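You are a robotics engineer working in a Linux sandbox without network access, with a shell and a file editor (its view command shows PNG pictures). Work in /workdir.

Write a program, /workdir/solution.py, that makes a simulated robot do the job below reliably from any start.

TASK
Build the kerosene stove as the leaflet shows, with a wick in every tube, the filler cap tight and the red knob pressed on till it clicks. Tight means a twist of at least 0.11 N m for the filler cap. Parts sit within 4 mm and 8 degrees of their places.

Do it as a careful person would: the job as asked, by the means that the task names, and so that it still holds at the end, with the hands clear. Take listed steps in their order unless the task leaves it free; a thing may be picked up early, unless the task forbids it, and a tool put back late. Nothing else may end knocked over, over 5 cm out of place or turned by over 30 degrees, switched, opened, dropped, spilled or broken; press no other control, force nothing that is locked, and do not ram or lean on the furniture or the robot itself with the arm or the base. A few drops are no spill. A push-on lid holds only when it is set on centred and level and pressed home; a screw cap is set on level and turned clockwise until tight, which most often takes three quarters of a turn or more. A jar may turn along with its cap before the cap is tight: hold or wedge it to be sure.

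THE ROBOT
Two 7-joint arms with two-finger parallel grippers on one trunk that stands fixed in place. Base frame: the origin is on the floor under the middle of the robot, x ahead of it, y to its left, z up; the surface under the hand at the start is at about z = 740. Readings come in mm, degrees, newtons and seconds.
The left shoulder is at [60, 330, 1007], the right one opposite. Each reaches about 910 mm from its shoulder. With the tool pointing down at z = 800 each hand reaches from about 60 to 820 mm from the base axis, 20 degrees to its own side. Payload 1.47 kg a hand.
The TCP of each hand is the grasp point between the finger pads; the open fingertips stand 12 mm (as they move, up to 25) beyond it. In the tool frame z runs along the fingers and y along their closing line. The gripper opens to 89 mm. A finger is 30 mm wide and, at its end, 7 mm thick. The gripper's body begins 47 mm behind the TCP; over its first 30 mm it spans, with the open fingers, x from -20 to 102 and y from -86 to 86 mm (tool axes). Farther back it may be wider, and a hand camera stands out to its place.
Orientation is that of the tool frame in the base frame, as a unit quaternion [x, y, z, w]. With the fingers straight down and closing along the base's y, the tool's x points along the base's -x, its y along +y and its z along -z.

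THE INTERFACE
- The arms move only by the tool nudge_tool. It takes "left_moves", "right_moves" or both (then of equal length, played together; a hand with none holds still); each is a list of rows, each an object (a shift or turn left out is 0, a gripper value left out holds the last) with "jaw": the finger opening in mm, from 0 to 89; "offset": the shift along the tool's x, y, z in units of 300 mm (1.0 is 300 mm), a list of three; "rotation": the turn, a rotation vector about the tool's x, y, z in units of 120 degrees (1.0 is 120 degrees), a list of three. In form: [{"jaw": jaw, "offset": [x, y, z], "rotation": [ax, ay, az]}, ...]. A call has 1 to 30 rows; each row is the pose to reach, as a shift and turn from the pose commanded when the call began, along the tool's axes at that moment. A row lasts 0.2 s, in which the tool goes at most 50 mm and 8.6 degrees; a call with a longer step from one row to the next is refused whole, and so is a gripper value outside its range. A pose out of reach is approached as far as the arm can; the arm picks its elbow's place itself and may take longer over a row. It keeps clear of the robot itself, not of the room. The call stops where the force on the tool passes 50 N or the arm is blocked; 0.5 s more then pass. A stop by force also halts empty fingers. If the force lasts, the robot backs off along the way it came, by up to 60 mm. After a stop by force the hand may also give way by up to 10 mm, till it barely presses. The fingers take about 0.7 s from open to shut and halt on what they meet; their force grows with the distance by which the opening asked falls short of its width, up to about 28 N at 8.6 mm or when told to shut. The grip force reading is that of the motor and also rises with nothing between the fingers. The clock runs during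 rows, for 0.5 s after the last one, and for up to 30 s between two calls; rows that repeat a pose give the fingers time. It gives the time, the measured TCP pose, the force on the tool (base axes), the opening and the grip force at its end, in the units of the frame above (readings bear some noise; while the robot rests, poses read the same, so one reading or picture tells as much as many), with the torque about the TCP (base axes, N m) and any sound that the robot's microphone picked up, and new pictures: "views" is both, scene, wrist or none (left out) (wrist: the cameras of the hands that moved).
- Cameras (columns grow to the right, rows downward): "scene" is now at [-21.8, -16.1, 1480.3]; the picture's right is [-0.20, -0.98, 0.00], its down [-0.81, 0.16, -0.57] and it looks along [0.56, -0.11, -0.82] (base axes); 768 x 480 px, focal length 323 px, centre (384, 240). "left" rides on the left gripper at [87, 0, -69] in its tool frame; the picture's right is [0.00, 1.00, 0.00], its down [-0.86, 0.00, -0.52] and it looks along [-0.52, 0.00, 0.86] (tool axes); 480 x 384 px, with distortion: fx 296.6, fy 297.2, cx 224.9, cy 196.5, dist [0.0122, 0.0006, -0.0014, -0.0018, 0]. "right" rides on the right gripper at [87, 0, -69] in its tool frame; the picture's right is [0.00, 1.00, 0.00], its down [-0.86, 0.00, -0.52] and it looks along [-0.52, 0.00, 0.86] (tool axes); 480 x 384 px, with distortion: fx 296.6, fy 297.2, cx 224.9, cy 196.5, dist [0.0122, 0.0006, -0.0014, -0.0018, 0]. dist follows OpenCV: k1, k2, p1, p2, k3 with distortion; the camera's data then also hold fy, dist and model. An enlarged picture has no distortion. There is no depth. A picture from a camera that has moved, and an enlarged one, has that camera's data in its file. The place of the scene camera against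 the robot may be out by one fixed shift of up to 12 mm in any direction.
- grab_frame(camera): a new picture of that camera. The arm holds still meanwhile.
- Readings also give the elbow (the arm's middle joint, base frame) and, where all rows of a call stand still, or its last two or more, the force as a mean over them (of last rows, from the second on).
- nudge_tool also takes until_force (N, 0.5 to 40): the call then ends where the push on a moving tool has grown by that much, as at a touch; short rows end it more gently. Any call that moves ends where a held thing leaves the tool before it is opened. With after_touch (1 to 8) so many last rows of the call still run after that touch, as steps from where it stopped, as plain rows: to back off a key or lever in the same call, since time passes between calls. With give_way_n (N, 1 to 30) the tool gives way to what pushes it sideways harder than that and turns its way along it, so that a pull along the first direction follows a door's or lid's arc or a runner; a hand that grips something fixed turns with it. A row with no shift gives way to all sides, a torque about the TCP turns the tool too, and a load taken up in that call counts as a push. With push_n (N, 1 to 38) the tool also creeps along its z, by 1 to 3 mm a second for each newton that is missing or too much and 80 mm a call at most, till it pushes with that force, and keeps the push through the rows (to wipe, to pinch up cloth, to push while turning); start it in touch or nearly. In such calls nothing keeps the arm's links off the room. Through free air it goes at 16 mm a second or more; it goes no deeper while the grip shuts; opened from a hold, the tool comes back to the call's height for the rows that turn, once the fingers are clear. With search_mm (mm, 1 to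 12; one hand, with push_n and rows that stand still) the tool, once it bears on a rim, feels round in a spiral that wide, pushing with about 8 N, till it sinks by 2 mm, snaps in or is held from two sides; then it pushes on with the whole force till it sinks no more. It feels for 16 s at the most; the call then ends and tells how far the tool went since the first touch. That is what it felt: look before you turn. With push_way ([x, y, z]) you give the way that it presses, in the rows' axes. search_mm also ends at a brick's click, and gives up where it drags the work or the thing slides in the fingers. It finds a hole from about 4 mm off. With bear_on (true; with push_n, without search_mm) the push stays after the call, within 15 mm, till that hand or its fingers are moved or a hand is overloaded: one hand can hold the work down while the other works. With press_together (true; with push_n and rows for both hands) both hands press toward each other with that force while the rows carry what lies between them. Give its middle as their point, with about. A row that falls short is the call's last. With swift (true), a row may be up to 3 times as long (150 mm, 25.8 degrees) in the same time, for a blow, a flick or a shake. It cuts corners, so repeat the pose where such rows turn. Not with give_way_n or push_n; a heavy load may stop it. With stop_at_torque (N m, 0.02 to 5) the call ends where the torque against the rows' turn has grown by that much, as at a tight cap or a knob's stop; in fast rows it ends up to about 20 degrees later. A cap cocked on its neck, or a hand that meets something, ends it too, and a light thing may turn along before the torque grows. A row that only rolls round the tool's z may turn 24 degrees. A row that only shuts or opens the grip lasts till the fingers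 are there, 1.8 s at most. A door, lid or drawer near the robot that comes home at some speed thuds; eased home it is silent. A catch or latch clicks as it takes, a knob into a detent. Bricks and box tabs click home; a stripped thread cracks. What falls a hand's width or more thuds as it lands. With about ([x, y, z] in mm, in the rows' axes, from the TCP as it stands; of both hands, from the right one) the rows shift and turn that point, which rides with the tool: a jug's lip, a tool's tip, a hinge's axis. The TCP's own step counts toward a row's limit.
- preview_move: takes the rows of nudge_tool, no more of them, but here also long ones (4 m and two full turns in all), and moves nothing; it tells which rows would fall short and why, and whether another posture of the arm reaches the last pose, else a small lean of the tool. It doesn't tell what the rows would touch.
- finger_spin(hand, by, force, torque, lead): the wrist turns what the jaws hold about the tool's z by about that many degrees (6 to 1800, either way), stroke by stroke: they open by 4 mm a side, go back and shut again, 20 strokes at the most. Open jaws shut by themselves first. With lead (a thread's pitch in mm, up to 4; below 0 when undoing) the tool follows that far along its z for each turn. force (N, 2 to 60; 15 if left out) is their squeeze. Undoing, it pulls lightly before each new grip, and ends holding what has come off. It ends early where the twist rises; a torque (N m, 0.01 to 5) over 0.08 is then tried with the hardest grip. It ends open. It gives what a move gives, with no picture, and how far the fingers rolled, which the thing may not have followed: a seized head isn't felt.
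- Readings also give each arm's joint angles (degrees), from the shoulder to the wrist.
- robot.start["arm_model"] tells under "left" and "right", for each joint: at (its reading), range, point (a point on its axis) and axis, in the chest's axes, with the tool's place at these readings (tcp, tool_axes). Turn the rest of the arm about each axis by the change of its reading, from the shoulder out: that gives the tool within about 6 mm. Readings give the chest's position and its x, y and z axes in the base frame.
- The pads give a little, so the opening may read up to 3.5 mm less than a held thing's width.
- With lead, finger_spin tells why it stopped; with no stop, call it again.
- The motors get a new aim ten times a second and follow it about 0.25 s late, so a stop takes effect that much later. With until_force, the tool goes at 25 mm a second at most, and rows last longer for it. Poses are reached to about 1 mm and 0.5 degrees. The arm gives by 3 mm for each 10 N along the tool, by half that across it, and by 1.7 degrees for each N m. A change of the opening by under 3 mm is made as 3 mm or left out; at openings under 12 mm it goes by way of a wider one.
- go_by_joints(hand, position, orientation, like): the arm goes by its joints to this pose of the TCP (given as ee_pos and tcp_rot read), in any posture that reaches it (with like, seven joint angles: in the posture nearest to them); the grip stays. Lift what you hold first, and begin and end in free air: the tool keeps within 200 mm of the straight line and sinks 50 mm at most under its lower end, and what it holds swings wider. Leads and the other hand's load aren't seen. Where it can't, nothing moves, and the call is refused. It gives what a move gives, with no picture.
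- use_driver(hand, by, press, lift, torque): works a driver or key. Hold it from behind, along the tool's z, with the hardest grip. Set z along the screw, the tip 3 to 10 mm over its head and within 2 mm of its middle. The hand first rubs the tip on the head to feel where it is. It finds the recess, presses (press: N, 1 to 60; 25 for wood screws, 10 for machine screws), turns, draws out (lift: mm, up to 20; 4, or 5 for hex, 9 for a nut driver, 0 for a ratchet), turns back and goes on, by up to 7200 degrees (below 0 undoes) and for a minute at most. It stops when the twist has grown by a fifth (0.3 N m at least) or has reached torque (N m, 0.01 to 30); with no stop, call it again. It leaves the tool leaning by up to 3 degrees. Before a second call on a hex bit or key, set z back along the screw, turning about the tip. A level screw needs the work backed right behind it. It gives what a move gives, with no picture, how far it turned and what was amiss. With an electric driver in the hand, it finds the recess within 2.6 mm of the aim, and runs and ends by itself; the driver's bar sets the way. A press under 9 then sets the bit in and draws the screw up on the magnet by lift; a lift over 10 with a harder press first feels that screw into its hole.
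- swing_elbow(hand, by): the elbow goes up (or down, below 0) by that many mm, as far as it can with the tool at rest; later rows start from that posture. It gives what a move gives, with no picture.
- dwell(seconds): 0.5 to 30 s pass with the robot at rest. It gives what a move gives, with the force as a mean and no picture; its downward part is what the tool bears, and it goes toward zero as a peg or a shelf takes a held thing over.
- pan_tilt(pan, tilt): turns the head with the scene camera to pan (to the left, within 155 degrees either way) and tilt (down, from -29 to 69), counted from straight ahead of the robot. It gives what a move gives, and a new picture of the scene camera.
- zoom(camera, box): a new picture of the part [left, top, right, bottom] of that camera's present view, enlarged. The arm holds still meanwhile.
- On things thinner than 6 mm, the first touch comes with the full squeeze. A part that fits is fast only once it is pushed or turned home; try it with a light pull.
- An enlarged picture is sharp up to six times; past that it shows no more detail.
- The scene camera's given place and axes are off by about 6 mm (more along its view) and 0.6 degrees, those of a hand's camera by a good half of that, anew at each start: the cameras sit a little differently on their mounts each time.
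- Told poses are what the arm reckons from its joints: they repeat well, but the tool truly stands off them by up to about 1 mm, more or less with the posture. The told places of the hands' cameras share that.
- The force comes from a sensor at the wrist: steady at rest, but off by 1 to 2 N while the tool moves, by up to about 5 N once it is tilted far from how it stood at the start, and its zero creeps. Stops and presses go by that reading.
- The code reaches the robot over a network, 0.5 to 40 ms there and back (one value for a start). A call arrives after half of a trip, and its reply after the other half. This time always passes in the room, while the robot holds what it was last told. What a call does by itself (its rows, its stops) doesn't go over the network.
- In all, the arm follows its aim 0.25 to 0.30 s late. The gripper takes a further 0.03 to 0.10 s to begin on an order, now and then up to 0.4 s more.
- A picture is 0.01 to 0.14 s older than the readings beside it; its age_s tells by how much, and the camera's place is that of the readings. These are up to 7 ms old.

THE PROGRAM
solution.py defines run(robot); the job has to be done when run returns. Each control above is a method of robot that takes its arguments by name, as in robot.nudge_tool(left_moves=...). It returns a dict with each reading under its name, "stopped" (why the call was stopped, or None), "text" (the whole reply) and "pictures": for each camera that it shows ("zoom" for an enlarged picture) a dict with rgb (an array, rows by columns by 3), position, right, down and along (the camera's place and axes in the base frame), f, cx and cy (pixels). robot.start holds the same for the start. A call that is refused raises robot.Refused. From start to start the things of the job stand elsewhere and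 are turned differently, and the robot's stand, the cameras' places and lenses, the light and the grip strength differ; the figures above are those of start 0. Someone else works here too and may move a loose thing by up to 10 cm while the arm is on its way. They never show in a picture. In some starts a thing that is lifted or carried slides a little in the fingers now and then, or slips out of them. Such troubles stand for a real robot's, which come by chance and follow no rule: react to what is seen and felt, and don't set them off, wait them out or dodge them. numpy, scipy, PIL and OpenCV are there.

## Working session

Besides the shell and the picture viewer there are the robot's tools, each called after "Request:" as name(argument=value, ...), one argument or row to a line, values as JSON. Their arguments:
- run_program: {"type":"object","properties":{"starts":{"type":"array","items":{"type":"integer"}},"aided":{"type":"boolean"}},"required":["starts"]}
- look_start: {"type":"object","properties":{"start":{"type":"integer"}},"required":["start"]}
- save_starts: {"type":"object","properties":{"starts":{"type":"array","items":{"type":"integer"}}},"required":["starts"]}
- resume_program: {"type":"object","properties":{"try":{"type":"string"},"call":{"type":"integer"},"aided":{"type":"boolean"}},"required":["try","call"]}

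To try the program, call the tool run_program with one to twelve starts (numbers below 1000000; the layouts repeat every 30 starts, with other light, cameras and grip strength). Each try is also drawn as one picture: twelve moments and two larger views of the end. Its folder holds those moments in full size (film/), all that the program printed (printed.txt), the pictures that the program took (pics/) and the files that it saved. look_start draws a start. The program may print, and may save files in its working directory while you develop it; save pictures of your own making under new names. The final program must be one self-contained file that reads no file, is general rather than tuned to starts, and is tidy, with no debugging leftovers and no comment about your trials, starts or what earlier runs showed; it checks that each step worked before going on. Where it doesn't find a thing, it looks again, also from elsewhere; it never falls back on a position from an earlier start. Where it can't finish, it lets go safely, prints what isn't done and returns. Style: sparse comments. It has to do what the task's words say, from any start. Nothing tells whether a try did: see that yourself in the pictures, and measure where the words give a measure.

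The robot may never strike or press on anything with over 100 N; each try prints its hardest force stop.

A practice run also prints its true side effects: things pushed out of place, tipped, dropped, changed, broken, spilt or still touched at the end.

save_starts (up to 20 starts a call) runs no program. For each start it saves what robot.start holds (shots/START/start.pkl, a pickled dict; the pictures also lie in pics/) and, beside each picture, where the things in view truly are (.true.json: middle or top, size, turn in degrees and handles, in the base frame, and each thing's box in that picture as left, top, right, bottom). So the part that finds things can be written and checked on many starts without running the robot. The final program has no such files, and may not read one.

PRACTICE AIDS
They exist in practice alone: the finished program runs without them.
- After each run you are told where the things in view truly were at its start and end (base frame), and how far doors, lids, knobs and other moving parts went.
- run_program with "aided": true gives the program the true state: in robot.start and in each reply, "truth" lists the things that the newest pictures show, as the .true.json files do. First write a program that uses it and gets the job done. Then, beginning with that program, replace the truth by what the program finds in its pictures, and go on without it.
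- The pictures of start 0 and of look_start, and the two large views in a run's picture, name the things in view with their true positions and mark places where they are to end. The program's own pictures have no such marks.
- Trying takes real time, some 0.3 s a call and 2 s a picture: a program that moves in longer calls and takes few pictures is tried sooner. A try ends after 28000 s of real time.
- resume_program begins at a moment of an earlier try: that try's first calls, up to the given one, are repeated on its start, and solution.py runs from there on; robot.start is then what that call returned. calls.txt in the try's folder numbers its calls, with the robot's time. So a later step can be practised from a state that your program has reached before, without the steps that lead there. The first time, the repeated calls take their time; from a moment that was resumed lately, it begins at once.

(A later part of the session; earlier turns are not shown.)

View /workdir/runs/047_start256/film.png

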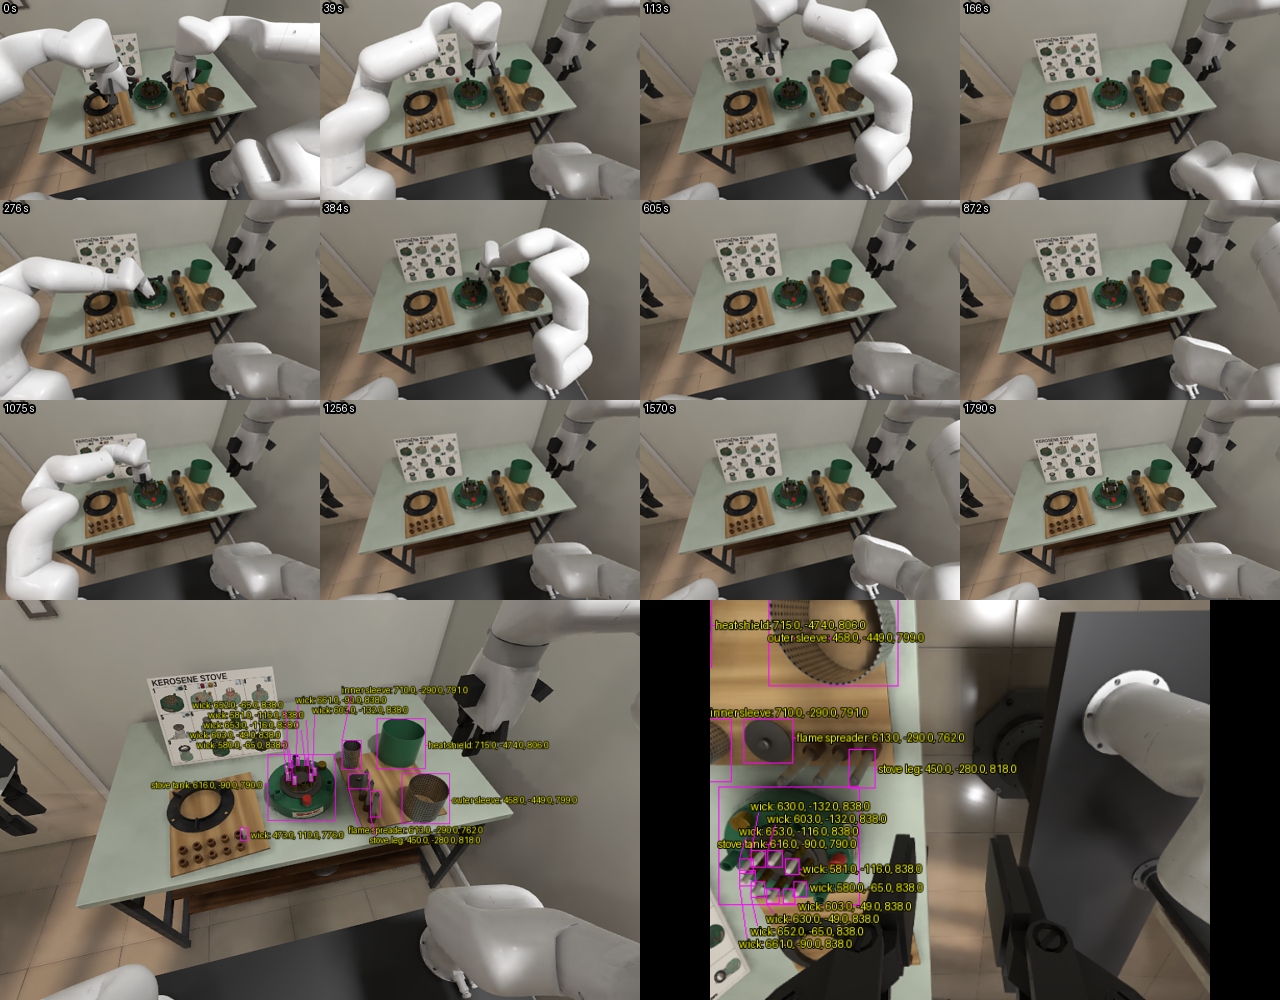

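```bash
cd /workdir; cat src/50_bench.py
```

```text
# ---------------------------------------------------------------- the workplace

MIDDLE = np.array([520.0, 0.0, TABLE])


class Obstacles:
    def __init__(self, things, boards):
        self.points = np.vstack([np.zeros((0, 3))] + [thing.cloud for thing in things])
        self.boards = boards

    def gap(self, arm, pose, width, floor=TABLE):
        """Room around the hand and the forearm, up to 25. The ground is known well and counts as farther."""
        middle, half = hand_boxes(round(width))
        lowest = (carry(pose, middle)[:, 2] - half @ np.abs(pose[2, :3])).min()
        ground = min(lowest - floor, hand_distance(pose, width, self.boards) if lowest < BOARD + 8 else 8.5)
        if ground < 0:
            return 3 * (ground - 1)
        points = self.points[np.abs(self.points[:, :2] - pose[:2, 3]).max(1) < 550]
        gap = min(3 * (ground - 1), hand_distance(pose, width, points))
        wrist = arm.wrist(pose)
        forearm = arm.shoulder + np.outer([1, 0.87, 0.74], wrist)
        points = points[points[:, 2] > forearm[:, 2].min() - LINK_RADIUS - 25]
        return min(gap, norm(points[:, None] - forearm).min(initial=100) - LINK_RADIUS)

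    def rooms(self, kind, pose):
        """How far a part stands, seen from above, from the things and from the boards that rise beside it."""
        axis, floor = carry(pose, np.outer(np.linspace(0, kind.height, 7), UP)), kind.shape.lowest(pose)
        return [norm(points[points[:, 2] > floor + 4, None, :2] - axis[:, :2]).min(0, initial=200) - kind.radius
                for points in (self.points, self.boards)]

    def carrying_gap(self, arm, pose, width):
        gap = self.gap(arm, pose, width)
        if arm.load:
            kind, held = arm.load.kind, pose @ arm.hold
            local = carry(inverse(held), self.points)
            near = (norm(local[:, :2]) < kind.radius + 25) & (local[:, 2] > -25) & (local[:, 2] < kind.height + 25)
            gap = min(gap, kind.shape.distance(local[near]).min(initial=25), kind.shape.lowest(held) - BOARD)
        return gap


class Bench:
    """The table as the cameras have shown it, and the ways over it."""

    def __init__(self, robot):
        self.robot = robot
        self.arms = [Arm(robot, 'left'), Arm(robot, 'right')]
        self.cameras = {name: Camera(name, robot.start['pictures'][name], arm)
                        for name, arm in zip(('left', 'right', 'scene'), self.arms + [None])}
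        self.tank = None
        self.fixtures, self.loose, self.fitted, self.first_views = [], [], [], []
        self.boards, self.ground, self.bounds = np.zeros((0, 3)), np.zeros((0, 4)), np.zeros((1, 3))
        self.detours = itertools.cycle([(0, 300, 0), (130, 250, 40), (-60, 400, -35)])

    def parts(self):
        for part in self.fitted:
            part.pose = self.tank.pose @ part.seat
        return [self.tank] * (self.tank is not None) + self.fitted + self.loose

    def things(self, *without):
        """All that stands on the table."""
        return [thing for thing in self.parts() + self.fixtures if thing not in without]

    def obstacles(self, *without):
        return Obstacles(self.things(*without), self.boards)

    def around(self, point, *without):
        """What may hide something at that point."""
        for arm in self.arms:
            if arm.load:
                arm.load.pose = arm.pose @ arm.hold
        things = self.things() + [arm.load for arm in self.arms if arm.load]
        return [thing for thing in things if thing not in without and norm(thing.pose[:2, 3] - point[:2]) < 260]

    def missing(self, kind):
        known = self.loose + self.fitted + [arm.load for arm in self.arms if arm.load]
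        return kind.count - sum(part.kind is kind for part in known)

    def outside(self, points):
        """How far points lie beyond the stretch of table on which the work was laid out."""
        return (points[..., :2] @ self.bounds[:, :2].T + self.bounds[:, 2]).max(-1)

    def on_bare_table(self, point):
        bare = self.ground[(self.ground[:, 2] == TABLE) & (self.ground[:, 3] > 15)]
        return norm(bare[:, :2] - point[:2]).min(initial=100) < 10

    def clearings(self, part):
        """Some free and flat spots amid the work, to set a part down on; the handiest first."""
        size = part.kind.span if lean(part.pose) > 45 else part.kind.radius
        spots = self.ground[(self.ground[:, 3] > min(size + 15, 60)) & (self.outside(self.ground) < 20)]
        room = cKDTree(self.obstacles(part).points[:, :2]).query(spots[:, :2])[0]
        worth = np.minimum(room, 120) + np.minimum(spots[:, 3], 60) - 0.25 * norm(spots[:, :2] - (430, 0))
        chosen = []
        for i in np.argsort(-worth):
            if room[i] > size + 20 and all(norm(spots[i, :3] - spot) > 100 for spot in chosen):
                chosen.append(spots[i, :3])
        return chosen[:4]

    # -- ways

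    def way(self, arm, goal, jaw=None):
        """Up, across and down, as low as leaves room; None if there is no such way or the arm cannot follow it."""
        obstacles, start, width = self.obstacles(), arm.aim, max(arm.width, jaw or 0)
        ends = [(pose[:3, 3], obstacles.carrying_gap(arm, pose, width)) for pose in (start, goal)]
        ends = [(end, min(gap - 1, 0.7 * gap)) for end, gap in ends]

        def clear(a, b):
            steps = int(norm(a[:3, 3] - b[:3, 3]) / 20 + norm(turn_of(inverse(a) @ b)) / 10) + 2
            return all(obstacles.carrying_gap(arm, pose, width)
                       > min([18] + [gap + 0.1 * norm(pose[:2, 3] - end[:2]) for end, gap in ends])
                       for pose in arm.between(a, b, np.linspace(0, 1, steps)))

        def exits(pose, height, sideways):
            """The free ways from a pose up to that height."""
            def raised(low, back=0):
                return arm.within_reach(shift(*polar(-back, arm.bearing(low[:3, 3])), height - low[2, 3]) @ low)

            ways = [[pose, raised(pose)]] + [[pose, raised(pose), raised(pose, 80)]] * sideways
            asides = [shift(*polar(110, angle)) @ pose for angle in range(0, 360, 45) if sideways]
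            ways += [[pose, aside, raised(aside)] for aside in asides if arm.slack(aside) > 5]
            return [way for way in ways if all(clear(a, b) for a, b in zip(way, way[1:]))]

        for sideways, height in itertools.product((False, True), np.arange(max(start[2, 3], goal[2, 3]), 1250, 20)):
            for up, down in itertools.product(exits(start, height, sideways), exits(goal, height, sideways)):
                if clear(up[-1], down[-1]):
                    log(f'  way {arm.name} at {height:.0f} {len(up)} {len(down)} to', goal[:3, 3])  #DEV
                    way = up + down[::-1]
                    way = [b for a, b in zip(way, way[1:]) if not np.allclose(a, b, atol=0.001)] or [goal]
                    return way if arm.can_follow(*way) else None
        return None

    def travel(self, arm, goal, jaw=None):
        self.make_room(arm, goal)
        way = self.way(arm, goal, jaw)
        if not way and arm.twisted:
            self.unwind(arm)
            way = self.way(arm, goal, jaw)
        if not way:
            raise Trouble(f'there is no free way for the {arm.name} hand')
        arm.move(*way, jaw=jaw, speed=25 if arm.load else 45)
        arm.raise_elbow()

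    def unwind(self, arm):
        """Takes an arm home by its joints, from as high as it can rise."""
        for height in range(1170, 960, -50):
            way = self.way(arm, arm.within_reach(shift(z=max(0, height - arm.aim[2, 3])) @ arm.aim))
            if way:
                arm.move(*way, speed=25)
                return arm.untwist()
        raise Trouble(f'the {arm.name} arm is stuck')

    def other(self, arm):
        return self.arms[arm.side > 0]

    def park(self, arm):
        other = self.other(arm)
        if not arm.at(arm.home):
            if other.crosses(other.aim) and not arm.crosses(arm.aim):
                self.park(other)
            try:
                self.travel(arm, arm.home)
            except Trouble:
                return self.unwind(arm)
        if np.abs(arm.read('joint angles') - arm.HOME_JOINTS).max() > 30:
            with contextlib.suppress(self.robot.Refused):
                arm.untwist()

    def make_room(self, arm, *goals):
        other = self.other(arm)
        if any(map(arm.crosses, goals)) and not other.at(other.wide):
            self.park(other)
            self.travel(other, other.wide)

    def ready(self, arm, *goals):
        """Gives this arm a good posture, and room to go to those poses."""
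        other = self.other(arm)
        if not other.at(other.wide):
            self.park(other)
        if arm.twisted:
            self.park(arm)
        self.make_room(arm, *goals)

    def hover_to_see(self, arm, point, distance, winding):
        """Brings the hand's camera over a point, with the wrist rolled about so far; tells whether it could."""
        options = []
        for wind, tilt, aside, more in itertools.product(range(25, 340, 10), range(-10, 50, 10), (10, 18, 26, 34),
                                                         (0, 60)):
            axes = tool_down(arm.bearing(point) + wind * arm.side, tilt)
            eye = point - (distance + more) * (axes @ turn(y=-aside))[:3, 2]
            pose = shift(*eye - carry(axes, self.cameras[arm.name].mount[:3, 3])) @ axes
            if pose[2, 3] > 1040 and arm.slack(pose) > 10:
                options.append((abs(wind - winding) + 0.7 * abs(tilt) + 0.5 * abs(aside - 26) + 0.2 * more, pose))
        obstacles = self.obstacles()
        for _, pose in sorted(options, key=lambda option: option[0]):
            if obstacles.carrying_gap(arm, pose, arm.width) > 20:
                self.ready(arm)
                with contextlib.suppress(Trouble):
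                    self.travel(arm, pose)
                    return True
                break
        return False

    # -- looking

    def look(self, name, point=None, radius=0):
        """A list with one new view of the point, or of all that the camera sees; empty if it is out of sight."""
        camera = self.cameras[name]
        box = [0, 0, *camera.size.tolist()] if point is None else camera.box(point, radius)
        if box is None:
            return []
        picture = self.robot.zoom(camera=name, box=box)['pictures']['zoom']
        view = View(picture, camera, [(arm.pose, arm.width) for arm in self.arms],
                    np.vstack([arm.links() for arm in self.arms]))
        note_view(view, picture)  #DEV
        return [view]

    def look_over_table(self):
        for arm in self.arms:
            self.park(arm)
        views = [view for x in (380, 660) for y in (-340, 0, 340) for view in self.look('scene', [x, y, 780], 190)]
        for view, before in zip(views, self.first_views):
            view.before = before
        return views

    def look_round(self, point, radius):
        """Close views of a point from all sides."""
        arm, views = self.arms[int(point[1] < 0)], []
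        for winding in (70, 180, 290):
            if self.hover_to_see(arm, point, 410, winding):
                views += self.look(arm.name, point, radius)
        self.park(arm)
        return views + self.look('scene', point, radius)

    def fly_over(self, middle):
        """The hands' views of the table and closer ones of its middle, each time from other places."""
        ahead, aside, roll = next(self.detours)
        middle, views, close = middle + 70 * UP, [], []
        for arm in self.arms:
            views += self.look(arm.name)
            board = middle + [ahead, aside * arm.side, -50]
            for point, distance, winding in ((board, 450, 230), (middle, 370, 290), (middle, 370, 180),
                                             (middle, 370, 70), (board, 450, 80)):
                if self.hover_to_see(arm, point, distance, winding + roll):
                    views += self.look(arm.name)
                    close += self.look(arm.name, point, 125) if point is middle else []
            self.park(arm)
        return views, close

    def stove(self):
        """The tank with those fitted parts that show clear edges, and those parts."""
        shape = TANK
        parts = [part for part in self.fitted if part.kind.name in ('red knob', 'filler cap', 'heat shield')]
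        for part in parts:
            shape += part.shape.moved(*part.seat[:3, 3])
        if any(part.kind.name == 'outer sleeve' for part in self.fitted):
            shape += tube(57, 71, 160)
        return shape, parts

    def find_tank(self, views):
        shape, parts = self.stove()
        if self.tank:
            pose, others = self.tank.pose, [part for part in self.fitted if part not in parts]
            for least, cover in (0.45, []), (0.35, [Thing(COVER, pose)]):
                fit = Fit(shape, pose, pose, [3, 3, 0, 0, 0, 1.5], nearest_views(views, self.tank.middle, 2),
                          others + cover).search().refine()
                log('  find tank', fit.quality(), fit.seen)  #DEV
                if fit.quality() > least:
                    self.tank.pose = fit.pose
                    return
        guesses = standing_guesses(replace(STOVE, shape=shape), Area(views, (200, -550), (950, 550), 3), [])
        found = detect(1, guesses, views, [])
        if not found:
            raise Trouble('the tank is not to be seen')
        self.tank = Part(STOVE, shift(*found[0].pose[:2, 3], TABLE) @ turn(z=heading(found[0].pose)))

    def calibrate(self, close, scene):
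        """Takes the cameras' mounting errors from the tank, which all of them see."""
        pose = self.tank.pose
        singles = [Fit(TANK, pose, pose, [9, 9, 0, 0, 0, 1], [view]).search(8) for view in close]
        singles = [single for single in singles if single.quality() > 0.4]
        if len({single.views[0].camera for single in singles}) < 2 or len(singles) < 4:
            raise Trouble('the hands do not see the tank')
        pose = pose @ motion(np.mean([single.change for single in singles], 0))
        fit = Fit(TANK, pose, pose @ shift(z=80), [6, 6, 0, 0, 0, 1], [single.views[0] for single in singles])
        for view, single in zip(fit.views, singles):
            found, meant = (carry(p, 80 * UP) for p in (single.pose, pose))
            fit.slips[view] = (view.project(found) - view.project(meant)) / view.scale(meant)
        fit.refine((4, 4, 3, 2, 1.5), True)
        axes, camera = fit.pose @ shift(z=80), self.cameras['scene']
        seen = Fit(TANK, fit.pose, axes, [15, 15, 0, 0, 0, 1], scene).search(8)
        camera.error = inverse(camera.mount) @ fit.pose @ inverse(seen.pose) @ camera.mount @ camera.error
        seen = Fit(TANK, fit.pose, axes, [0] * 6, scene).refine((4, 3, 2, 1.5, 1.5), True)
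        log('calibrated', fit.pose[:3, 3], heading(fit.pose), fit.quality(), seen.quality(), [c.error[:3, 3] for c in self.cameras.values()])  #DEV
        if min(fit.quality(), seen.quality()) < 0.45:
            raise Trouble('the cameras do not agree on the tank')
        self.tank.pose = fit.pose

    def get_bearings(self):
        """The first look at the table."""
        self.tank, self.fixtures, self.loose = None, [], []
        for camera in self.cameras.values():
            camera.error = np.eye(4)
        scene, whole = self.look_over_table(), self.look('scene')
        balance(self.cameras['scene'], whole, MIDDLE)
        try:
            self.find_tank(scene)
        except Trouble:
            views = self.fly_over(MIDDLE)[0]
            for arm in self.arms:
                balance(self.cameras[arm.name], views, MIDDLE)
            self.find_tank(scene + views)
        self.fixtures = find_leaflet(whole + scene, self.tank.pose[:3, 3])
        views, close = self.fly_over(self.tank.pose[:3, 3])
        self.calibrate(close, scene)
        for camera in self.cameras.values():
            balance(camera, scene + views, self.tank.pose[:3, 3])
        self.map_ground(scene + views)
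        self.find_parts(scene + views, wary=False)
        if any(self.missing(kind) for kind in KINDS.values()):
            self.survey(KINDS.values())
        self.first_views = scene
        self.bounds = ConvexHull(np.vstack([self.tank.cloud] + [part.middle for part in self.loose])[:, :2]).equations

    def survey(self, needed, spot=None):
        """Looks for the parts anew, first near a spot, then all over while a needed one is missing."""
        for round_ in range(3):
            views = self.look_over_table()
            self.find_tank(views)
            if spot is not None and not round_:
                views += self.look_round(spot, 150)
            else:
                wide, close = self.fly_over(self.tank.pose[:3, 3])
                self.map_ground(views + wide)
                views += wide + close
            self.find_parts(views, wary=True)
            if not any(self.missing(kind) for kind in needed):
                return

    def table(self, views):
        x, y = self.tank.pose[:2, 3]
        return Area(views, (x - 330, y - 680), (x + 420, y + 680))

    def map_ground(self, views):
        """Notes where the boards lie, and for the bare places how far the next thing or edge is."""
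        area, ground = self.table(views), []
        for paint, z in ((BARE, TABLE), (WOOD, BOARD)):
            mask = cv2.morphologyEx(np.uint8(area.paint(paint, z) > 0.45), cv2.MORPH_OPEN, np.ones((3, 3)))
            margin = area.step * cv2.distanceTransform(np.pad(mask, 1), cv2.DIST_L2, 3)[1:-1, 1:-1]
            ground.append(np.dstack([area.xy, 0 * margin + z, margin])[::5, ::5].reshape(-1, 4))
        spots = area.xy[::2, ::2][cv2.dilate(mask, None, iterations=2)[::2, ::2] > 0]
        self.boards, self.ground = np.c_[spots, np.full(len(spots), BOARD)], np.vstack(ground)

    def still_there(self, part, views):
        others = self.around(part.middle, part)
        views = nearest_views(views, part.middle, 3, others)
        fit = Fit(part.shape, part.pose, part.axes, [2, 2, 1.5, 1, 1, 0], views, others)
        return fit.search(4).refine().quality() > 0.28 or fit.seen < 25

    def guesses(self, kind, table, strays):
        if not strays:
            return list(itertools.islice(standing_guesses(kind, table, self.parts()), 60))
        stove = Area(table.views, self.tank.pose[:2, 3] - 130, self.tank.pose[:2, 3] + 130)
        guesses = (stray_guesses(kind, table, TABLE + 9 * np.arange(4), self.things())
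                   + stray_guesses(kind, stove, TABLE + 9 * np.arange(4, 20), self.things()))
        return sorted(guesses, key=lambda guess: -guess[0])

    def find_parts(self, views, wary):
        """Keeps the loose parts that are still there and adds the missing ones. Those in doubt get a closer look."""
        self.loose = [part for part in self.loose if self.still_there(part, views)]
        note_bench(self, views)  #DEV
        table = self.table(views)
        for strays, kind in itertools.product((False, True), KINDS.values()):
            guesses = self.guesses(kind, table, strays) if self.missing(kind) else []
            for _ in range(3):
                others = [thing for thing in self.things() if thing.shape is not kind.holder]
                found = detect(self.missing(kind), guesses, views, others)
                for part in found:
                    guesses = [guess for guess in guesses if not guess[1].clashes([part])]
                    if part.in_holder:
                        self.note_holder(part)
                    if part.in_holder or not (wary or strays or kind.tumbles) or self.confirm(part):
                        self.loose.append(part)
                        if not part.in_holder: log('  ', part.kind.name, part.middle, 'lean %.1f' % lean(part.pose), 'axis', part.pose[:3, 2])  #DEV
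                if not found or not self.missing(kind):
                    break

    def note_holder(self, part):
        self.fixtures = [thing for thing in self.fixtures if norm(thing.pose[:2, 3] - part.pose[:2, 3]) > 15]
        self.fixtures.append(Thing(part.kind.holder, part.pose))

    def confirm(self, part):
        views = self.look_round(part.middle, 25 + part.kind.span)
        dump('close', dict(kind=part.kind.name, pose=part.pose, stray=part.stray, views=[(v.number, v.pose, v.play) for v in views], others=[(name_of(o.shape), o.pose) for o in self.things()]))  #DEV
        quality = recognise(part, views, self.things())
        if quality > 0.45:
            part.pose, part.examined = close_fit(part, views, self.around(part.middle, part)).pose, True
        log(f'   examined {part.kind.name} q {quality:.2f}', part.middle)  #DEV
        return quality > 0.45

    def refit(self, part, arm):
        """Measures a loose part from close by; by the hand's camera alone if the arm is in the other's way."""
        radius = 25 + part.kind.span
        close, far = self.look(arm.name, part.middle, radius), self.look('scene', part.middle, radius + 20)
        for views, least in (close + far, 0.35), (close, 0.45):
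            fit = close_fit(part, views, self.around(part.middle, part))
            note_fit('refit', fit, part.pose)  #DEV
            if fit.quality() > least:
                part.pose = fit.pose
                return
        raise Trouble(f'the {part.kind.name} is not where it was')

    def sight(self, arm, point, radius):
        """Follows the tank, and gives new views of the point that agree with it."""
        views, (shape, parts), followed = [], self.stove(), False
        for view in self.look(arm.name, point, radius) + self.look('scene', point, radius + 20):
            others = self.around(point, self.tank, *parts)
            fit = Fit(shape, self.tank.pose, shift(*point), [2, 2, 1.5, 0, 0, 0.6], [view], others)
            sure = fit.search(4).refine().quality() > 0.4 and fit.seen > 60
            note_fit('tank', fit, self.tank.pose)  #DEV
            if sure and view.camera.arm:
                self.tank.pose = shift(z=TABLE - fit.pose[2, 3]) @ fit.pose
            if sure:
                view.told, view.play = self.tank.pose @ inverse(fit.pose) @ view.told, 0.0005
            if sure or view.camera.arm:
                views.append(view)
            followed |= sure
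        if not followed:
            raise Trouble('the tank is not where it was')
        return views
```

```bash
cd /workdir; cat src/30_things.py; cat dev/off.py
```

```text
# ---------------------------------------------------------------- the parts

# Paints: ranges of redness, yellowness and lightness.
GREEN = (-3, -0.18), (-1, 1), (-3, 1)
RED = (0.55, 4), (-1, 0.5), (-1.2, 2)
BRASS = (0.02, 0.5), (0.48, 4), (-1.1, 2)
BROWN = (0.34, 0.8), (0.1, 1.2), (-2.2, -0.3)
WOOD = (0.16, 0.42), (0.12, 0.5), (-0.9, 1)
PALE = (-0.05, 0.19), (-0.15, 0.15), (-0.7, 1)
GREY = (-0.08, 0.18), (-0.2, 0.17), (-1.4, -0.25)
DARK = (-0.14, 0.4), (-0.5, 0.5), (-4, -0.42)
NEUTRAL = (-0.1, 0.19), (-0.2, 0.17), (-1.6, 1)
BARE = (-0.08, 0.08), (-0.12, 0.12), (-0.8, 0.4)

STEEP = 46, -46, 53, -53, 60, -60, 75, -75, 90, -90


@dataclass(frozen=True)
class Grip:
    """The fingers close on the axis, or on a wall at the offset, and reach from top down to level."""
    width: float
    level: float
    top: float
    offset: float = 0.0
    cost: float = 0.0
    tilts = 0, 12, -12, 22, -22, 31, -31, 39, -39, 46, -46

    def pose(self, tilt, side=1):
        """The tool in the part's frame, with the pads centred on the gripped stretch."""
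        bite, slope = self.top - self.level, np.tan(np.radians(abs(tilt))) + 1e-9
        across = max(min(31 * np.cos(np.radians(tilt)), bite / slope) - bite * slope, 0) / 2
        way = 1 if tilt >= 0 else -1
        return (shift(way * across, side * self.offset, self.level) @ tool_down(0, tilt)
                @ shift(way * 15.5, 0, -fingertip(self.width)))


@dataclass(frozen=True)
class FlankGrip:
    """For a lying part: the leading corner of the pads stands at level and only so far beyond the axis."""
    width: float
    level: float
    beyond: float
    cost: float = 20.0
    tilts: tuple = (31, -31, 39, -39) + STEEP
    offset = 0.0

    def pose(self, tilt, side=1):
        way = np.sign(tilt)
        return (shift(-way * self.beyond, 0, self.level) @ tool_down(0, tilt)
                @ shift(-way * 15.5, 0, -fingertip(self.width)))


class EndGrip(FlankGrip):
    """For a rod that lies against something: a corner of each pad covers one of its ends."""

    def pose(self, tilt, side=1):
        corner = shift(tilt * (15.5 - self.beyond), 0, self.beyond - fingertip(self.width))
        return shift(z=self.level) @ turn(x=90) @ tool_down(0) @ corner


@dataclass(eq=False)
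class Kind:
    """A sort of part. Its marks (paint, weight, radius, heights) are rings of colour around its axis.
    Above its seat it is lined up at the hovers, meets its guide at entry and may be let go below guided.
    The telltale shows at one end only; a reversible part has two like ends."""
    name: str
    shape: Shape
    paint: tuple
    marks: tuple
    grips: tuple = ()
    hovers: tuple = ()
    entry: float = 0.0
    guided: float = 0.0
    count: int = 1
    holder: Shape = None
    telltale: Shape = None
    reversible: bool = False
    tipping: float = 0.0
    period: int = 0

    def radius(self):
        return max(np.hypot(x, y) + r for x, y, r, *_ in self.shape.tubes)

    def height(self):
        return max(row[5] for row in self.shape.tubes)

    @property
    def span(self):
        return max(self.radius, self.height / 2)

    @property
    def flip(self):
        return shift(z=self.height) @ turn(y=180)

    @property
    def may_lie(self):
        return self.reversible or self.telltale is not None

    @property
    def slender(self):
        return bool(self.radius < 10)

    @property
    def tumbles(self):
        """So small that it may be found any way up."""
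        return bool(self.span < 20)

    def rest(self, tip=0, angle=0):
        """The pose on a floor at the origin, tipped over toward that angle."""
        pose = turn(z=angle) @ turn(y=tip) @ shift(z=-self.height / 2)
        return shift(z=-self.shape.lowest(pose)) @ pose


STOVE = Kind('tank', TANK, GREEN, ((GREEN, 1, 88, (50,)), (GREEN, -0.5, 45, (66,)), (GREEN, -0.3, 130, (45,))),
             period=360)
KINDS = {kind.name: kind for kind in (
    Kind('heat shield', SHIELD, GREEN, ((GREEN, 1, 70, (40, 70, 100)), (GREEN, -0.5, 95, (70,))),
         (Grip(3.7, 101, 115, 72.3),), (138, 45), 8, 4, reversible=True, tipping=4),
    Kind('pot ring', RING, DARK, ((DARK, 1, 85, (7,)), (DARK, -0.6, 42, (7,)), (DARK, -0.4, 122, (7,))),
         (Grip(4.6, 4.5, 15, 67.5),), (55, 28), 13, 4, tipping=1, period=120),
    Kind('outer sleeve', OUTER, DARK, ((DARK, 1, 54, (25, 55, 85)), (DARK, -0.8, 80, (30, 80))),
         (Grip(4.5, 82, 100, 56.7),), (130, 72), 8, 4, reversible=True, tipping=5),
    Kind('inner sleeve', INNER, DARK, ((DARK, 1, 26, (20, 45, 75)), (DARK, -0.8, 50, (20, 70))),
         (Grip(63, 60, 85), Grip(7, 68, 85, 29, 25), FlankGrip(63, 72, 10)), (70,), 8, 4, reversible=True, tipping=9),
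    Kind('flame spreader', SPREADER, GREY, ((GREY, 1, 24, (14,)), (GREY, -0.8, 47, (12,))),
         (Grip(17.7, 14, 26),), (23,), 8, 4, tipping=5),
    Kind('leg', LEG, NEUTRAL, ((BROWN, 0.5, 9, (15, 28)), (GREY, 0.5, 0, (65, 90, 115))),
         (Grip(14, 103, 125), FlankGrip(14, 85, 4.5), FlankGrip(14, 112, 4.5, 28)), (45,), 30, 16,
         count=3, holder=LEG_HOLDER, telltale=LEG_PIN),
    Kind('wick', WICK, NEUTRAL, ((BROWN, 0.6, 9, (10, 18)), (PALE, 0.4, 0, (40, 52))),
         (Grip(10, 36, 53), FlankGrip(10, 45, 2.5), FlankGrip(10, 35, 2.5, 25), EndGrip(52, 26, 2.5, 40, (1, -1)),
          FlankGrip(10, 14, 2.5, 30, STEEP[4:]), FlankGrip(10, 7, 2.5, 45, STEEP[4:])),
         (45,), 30, 21, count=10, holder=WICK_HOLDER, reversible=True),
    Kind('red knob', KNOB, RED, ((RED, 1, 6, (12,)), (RED, -0.5, 24, (12,))),
         (Grip(27, 4, 21), Grip(27, 11, 21, cost=10), FlankGrip(27, 18, 10), FlankGrip(27, 25, 10, 25, STEEP),
          FlankGrip(27, 25, 6, 35, STEEP[4:])),
         (26,), 11, 4, telltale=KNOB_HOLE, tipping=14),
    Kind('filler cap', CAP, BRASS, ((BRASS, 1, 8, (9,)), (BRASS, -0.8, 26, (9,))),
         (Grip(30, 3, 16), Grip(30, 8, 16, cost=15), FlankGrip(30, 18, 12),
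          FlankGrip(30, 22, 7, 35, STEEP[4:])),
         (19,), 4, 2.5, telltale=CAP_HOLE, tipping=14))}


@dataclass(eq=False)
class Thing:
    shape: Shape
    pose: np.ndarray

    @property
    def cloud(self):
        return carry(self.pose, self.shape.cloud)

    def hides(self, points, eye):
        back = inverse(self.pose)
        return self.shape.hides(carry(back, points), carry(back, eye))

    def distance(self, points):
        return self.shape.distance(carry(inverse(self.pose), points))


class Leaflet(Thing):
    def distance(self, points):
        x, y, z = carry(inverse(self.pose), points).T
        return np.max([0.5 * z - 0.87 * x - 6, np.abs(y) - 212, x - 300], 0)


class Part(Thing):
    """A stray part does not stand as it was laid out. A fitted one has a seat in the tank's frame."""

    def __init__(self, kind, pose, in_holder=False, stray=False):
        super().__init__(kind.shape, pose)
        self.kind, self.in_holder, self.stray = kind, in_holder, stray
        self.examined, self.seat = False, None

    @property
    def axes(self):
        return self.pose @ shift(z=self.kind.height / 2)

    @property
    def middle(self):
        return self.axes[:3, 3]

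    @property
    def tipping(self):
        """How far its lean is in doubt."""
        return 0.5 if self.in_holder else max(self.kind.tipping, 3 if self.examined else 9 * self.stray)

    def clashes(self, things):
        """Tells whether it takes up the room of one of the things."""
        kind, cloud = self.kind, self.cloud
        hull = Thing(tube(kind.radius, 0, kind.height), self.pose)
        things = [thing for thing in things if norm(thing.pose[:2, 3] - self.middle[:2]) < 300]
        peers = [thing for thing in things if isinstance(thing, Part) and abs(thing.kind.radius - kind.radius) < 6]
        return (any(np.mean(thing.distance(cloud) < -1) > 0.15 for thing in things)
                or any(hull.distance([peer.middle])[0] < 3 for peer in peers))

    def flat(self):
        """The nearest pose in which it rests flat on the table, a board or the tank."""
        hinge, angle = np.cross(UP, self.pose[:3, 2]), lean(self.pose)
        hinge *= (90 * round(angle / 90) - angle) / (norm(hinge) + 1e-9)
        pose = shift(*self.middle) @ turn(*hinge) @ shift(*-self.middle) @ self.pose
        lowest = self.shape.lowest(pose)
        return shift(z=min(TABLE - lowest, BOARD - lowest, SHELF - lowest, key=abs)) @ pose


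# ---------------------------------------------------------------- finding things

class Area:
    """A rectangle of the table as a grid, and the views that show it."""

    def __init__(self, views, low, high, step=2.0):
        self.views, self.step = views, step
        self.xy = np.stack(np.meshgrid(*(np.arange(a, b, step) for a, b in zip(low, high)), indexing='ij'), -1)

    def flatten(self, view, image, z):
        """A view's map as it lies on the level plane at that height."""
        corner = np.array([[0, self.step, self.xy[0, 0, 0]], [self.step, 0, self.xy[0, 0, 1]], [0, 0, z], [0, 0, 1]])
        lens = np.array([[view.f, 0, view.centre[0]], [0, view.f, view.centre[1]], [0, 0, 1]])
        return cv2.warpPerspective(image, lens @ inverse(view.pose)[:3] @ corner, self.xy.shape[1::-1],
                                   flags=cv2.INTER_LINEAR | cv2.WARP_INVERSE_MAP)

    def paint(self, paint, z):
        """The share of the views in which each point at that height shows the paint."""
        total = np.zeros(self.xy.shape, np.float32)
        for view in self.views:
            total += self.flatten(view, view.painted(paint), z)
        return total[..., 0] / (total[..., 1] + 75)

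    def novelty(self, z):
        """Lower where the views show no change."""
        changes = [self.flatten(view, view.changed, z) for view in self.views if view.before]
        return 0.35 + 0.65 * np.max(changes, 0) if changes else np.ones(self.xy.shape[:2], np.float32)

    def grains(self, heights, known):
        """The edges on which the views agree at each height, apart from those of the known things."""
        totals = np.zeros((len(heights),) + self.xy.shape[:2] + (3,), np.float32)
        for view in self.views:
            scale = view.scale(np.r_[self.xy.mean((0, 1)), TABLE])
            weight, unknown = np.float32(min(scale, 1.5) ** 2 / 255), view.unexplained(known, min(scale, 3))
            for total, z in zip(totals, heights):
                free = weight * cv2.erode(self.flatten(view, view.free, z), None)[..., None]
                grain = grain_of(self.flatten(view, view.blurred(0.8), z), 1.0)
                total[..., :2] += free * grain * (self.flatten(view, unknown, z) > 128)[..., None]
                total[..., 2:] += free
        return totals[..., :2] / (totals[..., 2:] + 0.5)

    def gather(self, image, points, values=1.0):
        """At each place, the mean of a map at these offsets from it, times the values."""
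        reach = int(np.abs(points).max() / self.step) + 4
        cells = np.arange(-reach, reach + 1) * self.step
        along_x, along_y = (np.maximum(1 - np.abs(cells - points[:, i, None]) / self.step, 0) for i in (0, 1))
        return cv2.filter2D(image, -1, np.float32((along_x.T * values) @ along_y / len(points)))

    def likeness(self, marks):
        score = 0
        for paint, weight, radius, heights in marks:
            found = sum(self.paint(paint, TABLE + 5 + z) for z in heights) / len(heights)
            found = cv2.GaussianBlur(found, (0, 0), (1 + 0.03 * radius) / self.step)
            score = score + weight * self.gather(found, circle(0, 0, radius, 0, 12 + 2 * radius)[0])
        return score

    def outlined(self, grain, points, tangents):
        """At each place, how well the edges follow an outline."""
        tx, ty = tangents[:, 0], tangents[:, 1]
        return self.gather(grain[..., 0], points, tx * tx - ty * ty) - self.gather(grain[..., 1], points, 2 * tx * ty)

    def peaks(self, score, apart):
        score = score.copy()
        while score.max() > 0.1:
            cell = np.unravel_index(score.argmax(), score.shape)
            yield float(score[cell]), cell
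            score[norm(self.xy - self.xy[cell]) < apart] = 0


def standing_guesses(kind, area, others):
    """Likely parts by their colours, as they stand on the table or in holders."""
    score = area.likeness(kind.marks)
    for other in others:
        if not kind.tumbles or other.kind is STOVE:
            score[norm(area.xy - other.middle[:2]) < other.kind.radius + 0.6 * kind.radius] = 0
    floor = BOARD if kind.holder else TABLE + 5 * (kind.tipping > 0)
    for likeness, cell in area.peaks(score, 8 + kind.radius):
        yield likeness, Part(kind, shift(*area.xy[cell], floor), in_holder=kind.holder is not None)


def stray_guesses(kind, area, floors, known):
    """Likely parts by their outline from above, standing or lying on any of the floors."""
    radius, half = kind.radius, kind.height / 2
    rim, level = max(row[2:] for row in kind.shape.rims)
    ways = {level: [(kind.rest(), *circle(0, 0, rim, 0, 48))]}
    if kind.may_lie:
        sides = [segment((-half, y, 0), (half, y, 0), 30) for y in (-radius, radius)]
        ends = [segment((x, -radius, 0), (x, radius, 0), int(30 * radius / half)) for x in (-half, half)]
        beyond = [(points + (half + 12) * np.sign(points[:, :1]) * [1, 0, 0], tangents[:, [1, 0, 2]])
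                  for points, tangents in (segment((-15, y, 0), (15, y, 0), 8) for y in (-radius, radius))]
        lines = [np.vstack(rows) for rows in zip(*sides, *ends, *beyond)]
        ways[radius] = [(kind.rest(90, angle), *(carry(turn(z=angle), rows) for rows in lines))
                        for angle in np.arange(0, 180, min(15, 220 / half))]
    best, poses = np.zeros(area.xy.shape[:2], np.float32), []
    which = np.zeros(best.shape, int)
    for level, rests in ways.items():
        for floor, grain in zip(floors, area.grains(floors + level, known)):
            grain = cv2.GaussianBlur(grain, (0, 0), (0.5 + 0.06 * radius) / area.step)
            tint = (0.3 + area.paint(kind.paint, floor + level)) * area.novelty(floor + level)
            for rest, points, tangents in rests:
                score = area.outlined(grain, points, tangents) * area.gather(tint, 0.6 * points)
                which[score > best], best = len(poses), np.maximum(best, score)
                poses.append(shift(z=floor) @ rest)
    return [(likeness, Part(kind, shift(*area.xy[cell]) @ poses[which[cell]], stray=True))
            for likeness, cell in itertools.islice(area.peaks(best, 5 + 0.6 * kind.span), 40)]


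def best_turn(shape, pose, views, others, period):
    """The pose turned about its own axis, and shifted a little, to where the pictures support it best."""
    changes = np.array([[x, y, 0, 0, 0, 0] for x in range(-9, 10, 3) for y in range(-9, 10, 3)], float)
    options = []
    for angle in range(0, period, 4):
        fit = Fit(shape, pose @ turn(z=angle), pose, [0] * 6, views, others)
        support = sum((o.support(changes, 3.5 * o.scale) for o in fit.outlines(6.0)), np.zeros(len(changes)))
        fit.change = changes[support.argmax()]
        options.append((support.max(), fit.pose))
    return max(options, key=lambda option: option[0])[1]


def nearest_views(views, point, count, others=()):
    def worth(view):
        hidden = view.robot_hides(point[None])[0] or any(other.hides(point[None], view.eye)[0] for other in others)
        return view.scale(point) * view.covers(view.project(point), 0) * (1 - 0.7 * hidden)

    return [view for view in sorted(views, key=worth, reverse=True)[:count] if worth(view) > 0]


def telltale_support(kind, fit):
    """Above 0 where the telltale shows, below 0 where it should and does not."""
    if kind.telltale is None:
        return 0.0
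    sign = Fit(kind.telltale, fit.pose, fit.axes, [0] * 6, fit.views, fit.others)
    sign.slips = fit.slips
    return sign.quality(2.5) - 0.3 * sign.seen / (sign.seen + 10)


def recognise(part, views, others):
    """Moves a guessed part to its best fit in the views and gives the quality of that."""
    kind, poses = part.kind, [part.pose]
    others = [other for other in others if norm(other.pose[:2, 3] - part.middle[:2]) < 260]
    views = nearest_views(views, part.middle, 5, others)
    if kind.period:
        poses = [best_turn(kind.shape, part.pose, views[:2], others, kind.period)]
    elif kind.tumbles:
        poses += [shift(*part.middle) @ turn(z=angle) @ turn(y=tip) @ shift(z=-kind.height / 2)
                  for tip, angle in [(0, 0), (180, 0)] + [(90, angle) for angle in range(0, 360, 30)]]
    elif kind.telltale and not part.in_holder:
        poses.append(part.pose @ kind.flip)
    aside, tipping = 2.5 + 0.05 * kind.radius, part.tipping
    upward = 4 + 0.05 * kind.span * part.stray if tipping > 0.5 else 1
    doubt = [aside, aside, upward, tipping, tipping, 2 * bool(kind.period)]
    shape = kind.shape + kind.holder if part.in_holder else kind.shape
    fits = [Fit(shape, pose, pose @ shift(z=kind.height / 2), doubt, views, others).search().refine() for pose in poses]
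    worths = [fit.quality() + 0.5 * telltale_support(kind, fit) for fit in fits]
    fit = fits[np.argmax(worths)]
    if len(fits) > 1: log('   ways', sorted([(round(w, 2), round(f.quality(), 2), round(lean(f.pose))) for w, f in zip(worths, fits)])[::-1][:5])  #DEV
    part.pose = fit.pose @ kind.flip if kind.reversible and lean(fit.pose) > 90 else fit.pose
    if part.in_holder:
        bare = Fit(kind.shape, fit.pose, fit.axes, [0] * 6, views, others + [Thing(kind.holder, fit.pose)])
        bare.slips = fit.slips
        return min(fit.quality(), bare.quality() + 0.1)
    return min(fit.quality(), fit.weaker_side() + 0.13) if kind.slender else fit.quality()


def close_fit(part, views, others):
    """The exact pose of a known part; resting flat where the pictures allow that."""
    kind, tipping, spin = part.kind, 0.6 * part.tipping, 1.5 * bool(part.kind.period)
    shape = kind.shape + kind.holder if part.in_holder else kind.shape
    others = [other for other in others
              if other.shape is not kind.holder or norm(other.pose[:2, 3] - part.middle[:2]) > 15]
    doubt = [2.5, 2.5, 0.3 if part.in_holder else 2, tipping, tipping, spin]
    fit = Fit(shape, part.pose, part.axes, doubt, views, others).search().align().refine()
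    flat = Part(kind, Part(kind, fit.pose).flat())
    miss = inverse(flat.pose) @ fit.pose
    if norm(turn_of(miss)) < 0.7 * part.tipping and norm(miss[:3, 3]) < 6:
        doubt = [1.5, 1.5, 0.2, 0.1, 0.1, 2 if 45 < lean(flat.pose) < 135 else spin]
        level = Fit(shape, flat.pose, shift(*flat.middle), doubt, views, others).search(3).align().refine()
        return level if level.quality() > fit.quality() - 0.1 else fit
    return fit


def detect(count, guesses, views, others):
    """The best fitting of the guessed parts that take up no room of the others."""
    tried, found = [], []
    for likeness, part in itertools.islice((guess for guess in guesses if not guess[1].clashes(others)), count + 14):
        if len(found) == count and min(worth for worth, _, other in tried if other in found) > likeness + 0.7:
            break
        quality = recognise(part, views, others)
        tried.append((quality + likeness, quality, part))
        found = []
        for worth, quality, part in sorted(tried, key=lambda row: -row[0]):
            likely = quality > 0.42 or quality > 0.3 and worth > 0.8
            if likely and len(found) < count and not part.clashes(others + found):
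                found.append(part)
    if tried: log(part.kind.name, [(round(w - q, 2), round(q, 2)) for w, q, _ in tried])  #DEV
    return found


def find_leaflet(views, tank):
    """The leaflet stands behind the work, facing the robot."""
    fits = []
    for x, y in itertools.product(range(140, 400, 80), range(-360, 460, 80)):
        pose = shift(tank[0] + x, tank[1] + y, TABLE)
        fits.append(Fit(LEAFLET, pose, pose, [30, 30, 0, 0, 0, 6], views[:1]).search(7, 300))
    fits = sorted(fits, key=Fit.quality)[-3:]
    fits = [Fit(LEAFLET, fit.pose, fit.pose, [6, 6, 1, 0, 0.5, 1.5], views).search(5) for fit in fits]
    best = max(fits, key=Fit.quality)
    log('leaflet', best.pose[:2, 3], round(heading(best.pose)), round(best.quality(), 2))  #DEV
    return [Leaflet(LEAFLET_BULK, best.pose)] if best.quality() > 0.25 else []

import sys,glob,time,json,os; sys.path.insert(0,'/workdir/dev')
from sv import *
OFFLINE=True
for f in sorted(glob.glob('/workdir/src/[0-9]*.py')): exec(compile(open(f).read(),f,'exec'))
class FakeArm:
    pose=np.eye(4)
def rundir(s): return sorted(glob.glob(f'/workdir/runs/{s}*' if '_' in str(s) else f'/workdir/runs/*_start{s}'))[-1]
def picture(f):
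    p=json.load(open(f[:-4]+'.json')); p['rgb']=cv2.imread(f)[...,::-1].copy(); return p
def cameras(d):
    return {n:Camera(n,picture(f'{d}/pics/000_{n}.png'),FakeArm() if n!='scene' else None) for n in ('left','right','scene')}
def draw(fit,v,z=2,pad=20,size=None):
    o=Outline(v,fit.shape,fit.pose,fit.axes,fit.others,3,fit.slips.get(v,np.zeros(2)))
    if not o.count: return np.zeros((10,10,3),np.uint8)
    lo=np.maximum(o.pixels.min(0)-pad,0).astype(int); hi=np.minimum(o.pixels.max(0)+pad,v.size).astype(int)
    if size: z=size/max(hi-lo)
    im=cv2.resize(((v.rgb[lo[1]:hi[1],lo[0]:hi[0]]/255)**.75*255).astype(np.uint8),None,fx=z,fy=z,interpolation=cv2.INTER_CUBIC)
    for q in o.pixels: cv2.circle(im,tuple(np.round((q-lo+.5)*z-.5).astype(int).tolist()),1 if z>2.5 else 0,(255,0,255),-1)
    return im
def dumps(d):
    out=[]
    with open(f'{d}/dump.pkl','rb') as f:
        while True:
            try: out.append(pickle.load(f))
            except EOFError: return out
def things_of(rows):
    shapes={'leaflet':LEAFLET_BULK}
    out=[Part(KINDS[n],p) if n in KINDS else Thing(shapes.get(n,WICK_HOLDER),p) for n,p,s in rows]
    for t,r in zip(out,rows): t.seat=r[2]; t.name=r[0]
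    return out
def notes(s,tag='bench'):
    """list of (bench, views) as noted in a run"""
    d=rundir(s); D=dumps(d); files=sorted(glob.glob(f'{d}/pics/*_zoom.png'),key=lambda f:int(os.path.basename(f).split('_')[0])); meta={m[0]:m for t,m in D if t=='view'}
    files=files[len(files)-len(meta):]
    for t,n in D:
        if t!=tag: continue
        cams=cameras(d)
        for k,c in cams.items(): c.error,c.white=n['cameras'][k]
        b=Bench.__new__(Bench); b.cameras=cams; b.arms=[]; b.boards=n['boards']; b.tank=Part(STOVE,n['tank'])
        b.loose,b.fitted,b.fixtures=(things_of(n[g]) for g in ('loose','fitted','fixtures'))
        vs=[]
        for i in n['views']:
            v=View(picture(files[i-1]),cams[meta[i][1]],*meta[i][2:4]); v.number=i; vs.append(v)
        yield b,vs
def crop(v,point,r,size=150):
    c=v.project(point); h=int(r*v.scale(point))
    return cv2.resize(cv2.getRectSubPix(((v.rgb/255)**.75*255).astype(np.uint8),(2*h,2*h),tuple(map(float,c))),(size,size),interpolation=cv2.INTER_AREA if 2*h>size else cv2.INTER_CUBIC)
def label(im,t):
    im=np.ascontiguousarray(im); cv2.putText(im,str(t),(2,11),0,.4,(255,255,0),1); return im
def _views(d,D):
    files=sorted(glob.glob(f'{d}/pics/*_zoom.png'),key=lambda f:int(os.path.basename(f).split('_')[0])); meta={m[0]:m for t,m in D if t=='view'}
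    files=files[len(files)-len(meta):]
    cams=cameras(d)
    n=next(n for t,n in D if t=='bench')
    for k,c in cams.items(): c.white=n['cameras'][k][1]
    def view(i,pose,play):
        v=View(picture(files[i-1]),cams[meta[i][1]],*meta[i][2:4]); v.number=i; v.told=pose; v.play=play; return v
    return view
def thing(n,p): return (Leaflet if n=='LEAFLET_BULK' else Thing)(globals()[n],p)
def fits(s,want=lambda r:True,tag='fit'):
    """records of fits in a run, with views and others rebuilt"""
    d=rundir(s); D=dumps(d); view=_views(d,D)
    for t,r in D:
        if t==tag and want(r):
            r=dict(r,run=d.split('start')[1]); r['views']=[view(*v) for v in r['views']]; r['others']=[thing(*o) for o in r['others'] if o[0]]
            yield r
def asfit(r,pose=None):
    return Fit(globals()[r['shape']],r['pose'] if pose is None else pose,r['axes'],r['doubt'],r['views'],r['others'])
```

```bash
cd /workdir; head -c 1500 runs/047_start256/calls.txt; echo; cat runs/047_start256/pics/997_zoom.json; grep -n "" runs/047_start256/calls.txt | sed -n '280,330p' | cut -c1-150
```

```text
1 1.8 s nudge_tool
2 6.9 s go_by_joints
3 8.9 s nudge_tool
4 14.0 s go_by_joints
5 14.1 s zoom
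6 14.1 s zoom
7 14.2 s zoom
8 14.2 s zoom
9 14.3 s zoom
10 14.3 s zoom
11 14.4 s zoom
12 18.9 s zoom
13 19.1 s preview_move
14 22.9 s nudge_tool
15 24.1 s nudge_tool
16 24.1 s zoom
17 24.3 s preview_move
18 28.1 s nudge_tool
19 28.1 s zoom
20 28.1 s zoom
21 28.3 s preview_move
22 33.9 s nudge_tool
23 34.0 s zoom
24 34.0 s zoom
25 34.2 s preview_move
26 39.4 s nudge_tool
27 39.4 s zoom
28 39.5 s zoom
29 39.6 s preview_move
30 42.9 s nudge_tool
31 42.9 s zoom
32 43.0 s preview_move
33 49.0 s nudge_tool
34 51.2 s nudge_tool
35 52.4 s nudge_tool
36 54.0 s go_by_joints
37 54.1 s zoom
38 54.2 s preview_move
39 57.9 s nudge_tool
40 59.0 s nudge_tool
41 59.1 s zoom
42 59.3 s preview_move
43 62.5 s nudge_tool
44 62.5 s zoom
45 62.6 s zoom
46 62.7 s preview_move
47 67.7 s nudge_tool
48 67.8 s zoom
49 67.8 s zoom
50 68.0 s preview_move
51 73.0 s nudge_tool
52 74.2 s nudge_tool
53 74.2 s zoom
54 74.3 s zoom
55 74.5 s preview_move
56 77.7 s nudge_tool
57 77.7 s zoom
58 77.8 s preview_move
59 83.8 s nudge_tool
60 85.6 s nudge_tool
61 86.8 s nudge_tool
62 88.3 s go_by_joints
63 103.4 s preview_move
64 108.6 s nudge_tool
65 113.2 s nudge_tool
66 114.4 s nudge_tool
67 114.4 s zoom
68 114.6 s preview_move
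69 120.6 s nudge_tool
70 120.7 s zoom
71 120.8 s preview_move
72 127.0 s nudge_tool
73 127.1 s zoom
74 127.2 s preview_move
75 131.2 s nudge_tool
76 132.5 s swing_elbow
77 132.5 s zoom
78 138.6 s pr
{"position": [497.5, 18.4, 1142.2], "right": [0.6695, 0.7428, -0.0018], "down": [0.6361, -0.5721, 0.5177], "along": [0.3835, -0.3478, -0.8556], "f": 566.1, "cx": 239.1, "cy": 243.7, "age_s": 0.035}280:280 486.6 s nudge_tool
281:281 489.0 s nudge_tool
282:282 491.9 s nudge_tool
283:283 493.3 s nudge_tool
284:284 495.3 s nudge_tool
285:285 495.3 s zoom
286:286 495.4 s zoom
287:287 497.7 s preview_move
288:288 500.7 s nudge_tool
289:289 501.9 s nudge_tool
290:290 502.0 s preview_move
291:291 502.0 s preview_move
292:292 502.1 s preview_move
293:293 505.9 s nudge_tool
294:294 505.9 s zoom
295:295 506.0 s zoom
296:296 507.5 s nudge_tool
297:297 510.1 s nudge_tool
298:298 511.4 s nudge_tool
299:299 513.0 s nudge_tool
300:300 513.7 s preview_move
301:301 518.5 s nudge_tool
302:302 518.6 s zoom
303:303 518.6 s zoom
304:304 521.7 s nudge_tool
305:305 523.3 s nudge_tool
306:306 525.7 s nudge_tool
307:307 528.5 s nudge_tool
308:308 529.9 s nudge_tool
309:309 531.9 s nudge_tool
310:310 531.9 s zoom
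311:311 531.9 s zoom
312:312 535.2 s preview_move
313:313 535.2 s preview_move
314:314 535.4 s preview_move
315:315 541.2 s nudge_tool
316:316 541.2 s zoom
317:317 541.2 s zoom
318:318 542.8 s nudge_tool
319:319 545.4 s nudge_tool
320:320 547.0 s nudge_tool
321:321 548.6 s nudge_tool
322:322 549.4 s preview_move
323:323 552.3 s nudge_tool
324:324 555.4 s nudge_tool
325:325 557.4 s nudge_tool
326:326 557.4 s preview_move
327:327 560.4 s nudge_tool
328:328 560.5 s preview_move
329:329 566.8 s nudge_tool
330:330 566.8 s zoom
```

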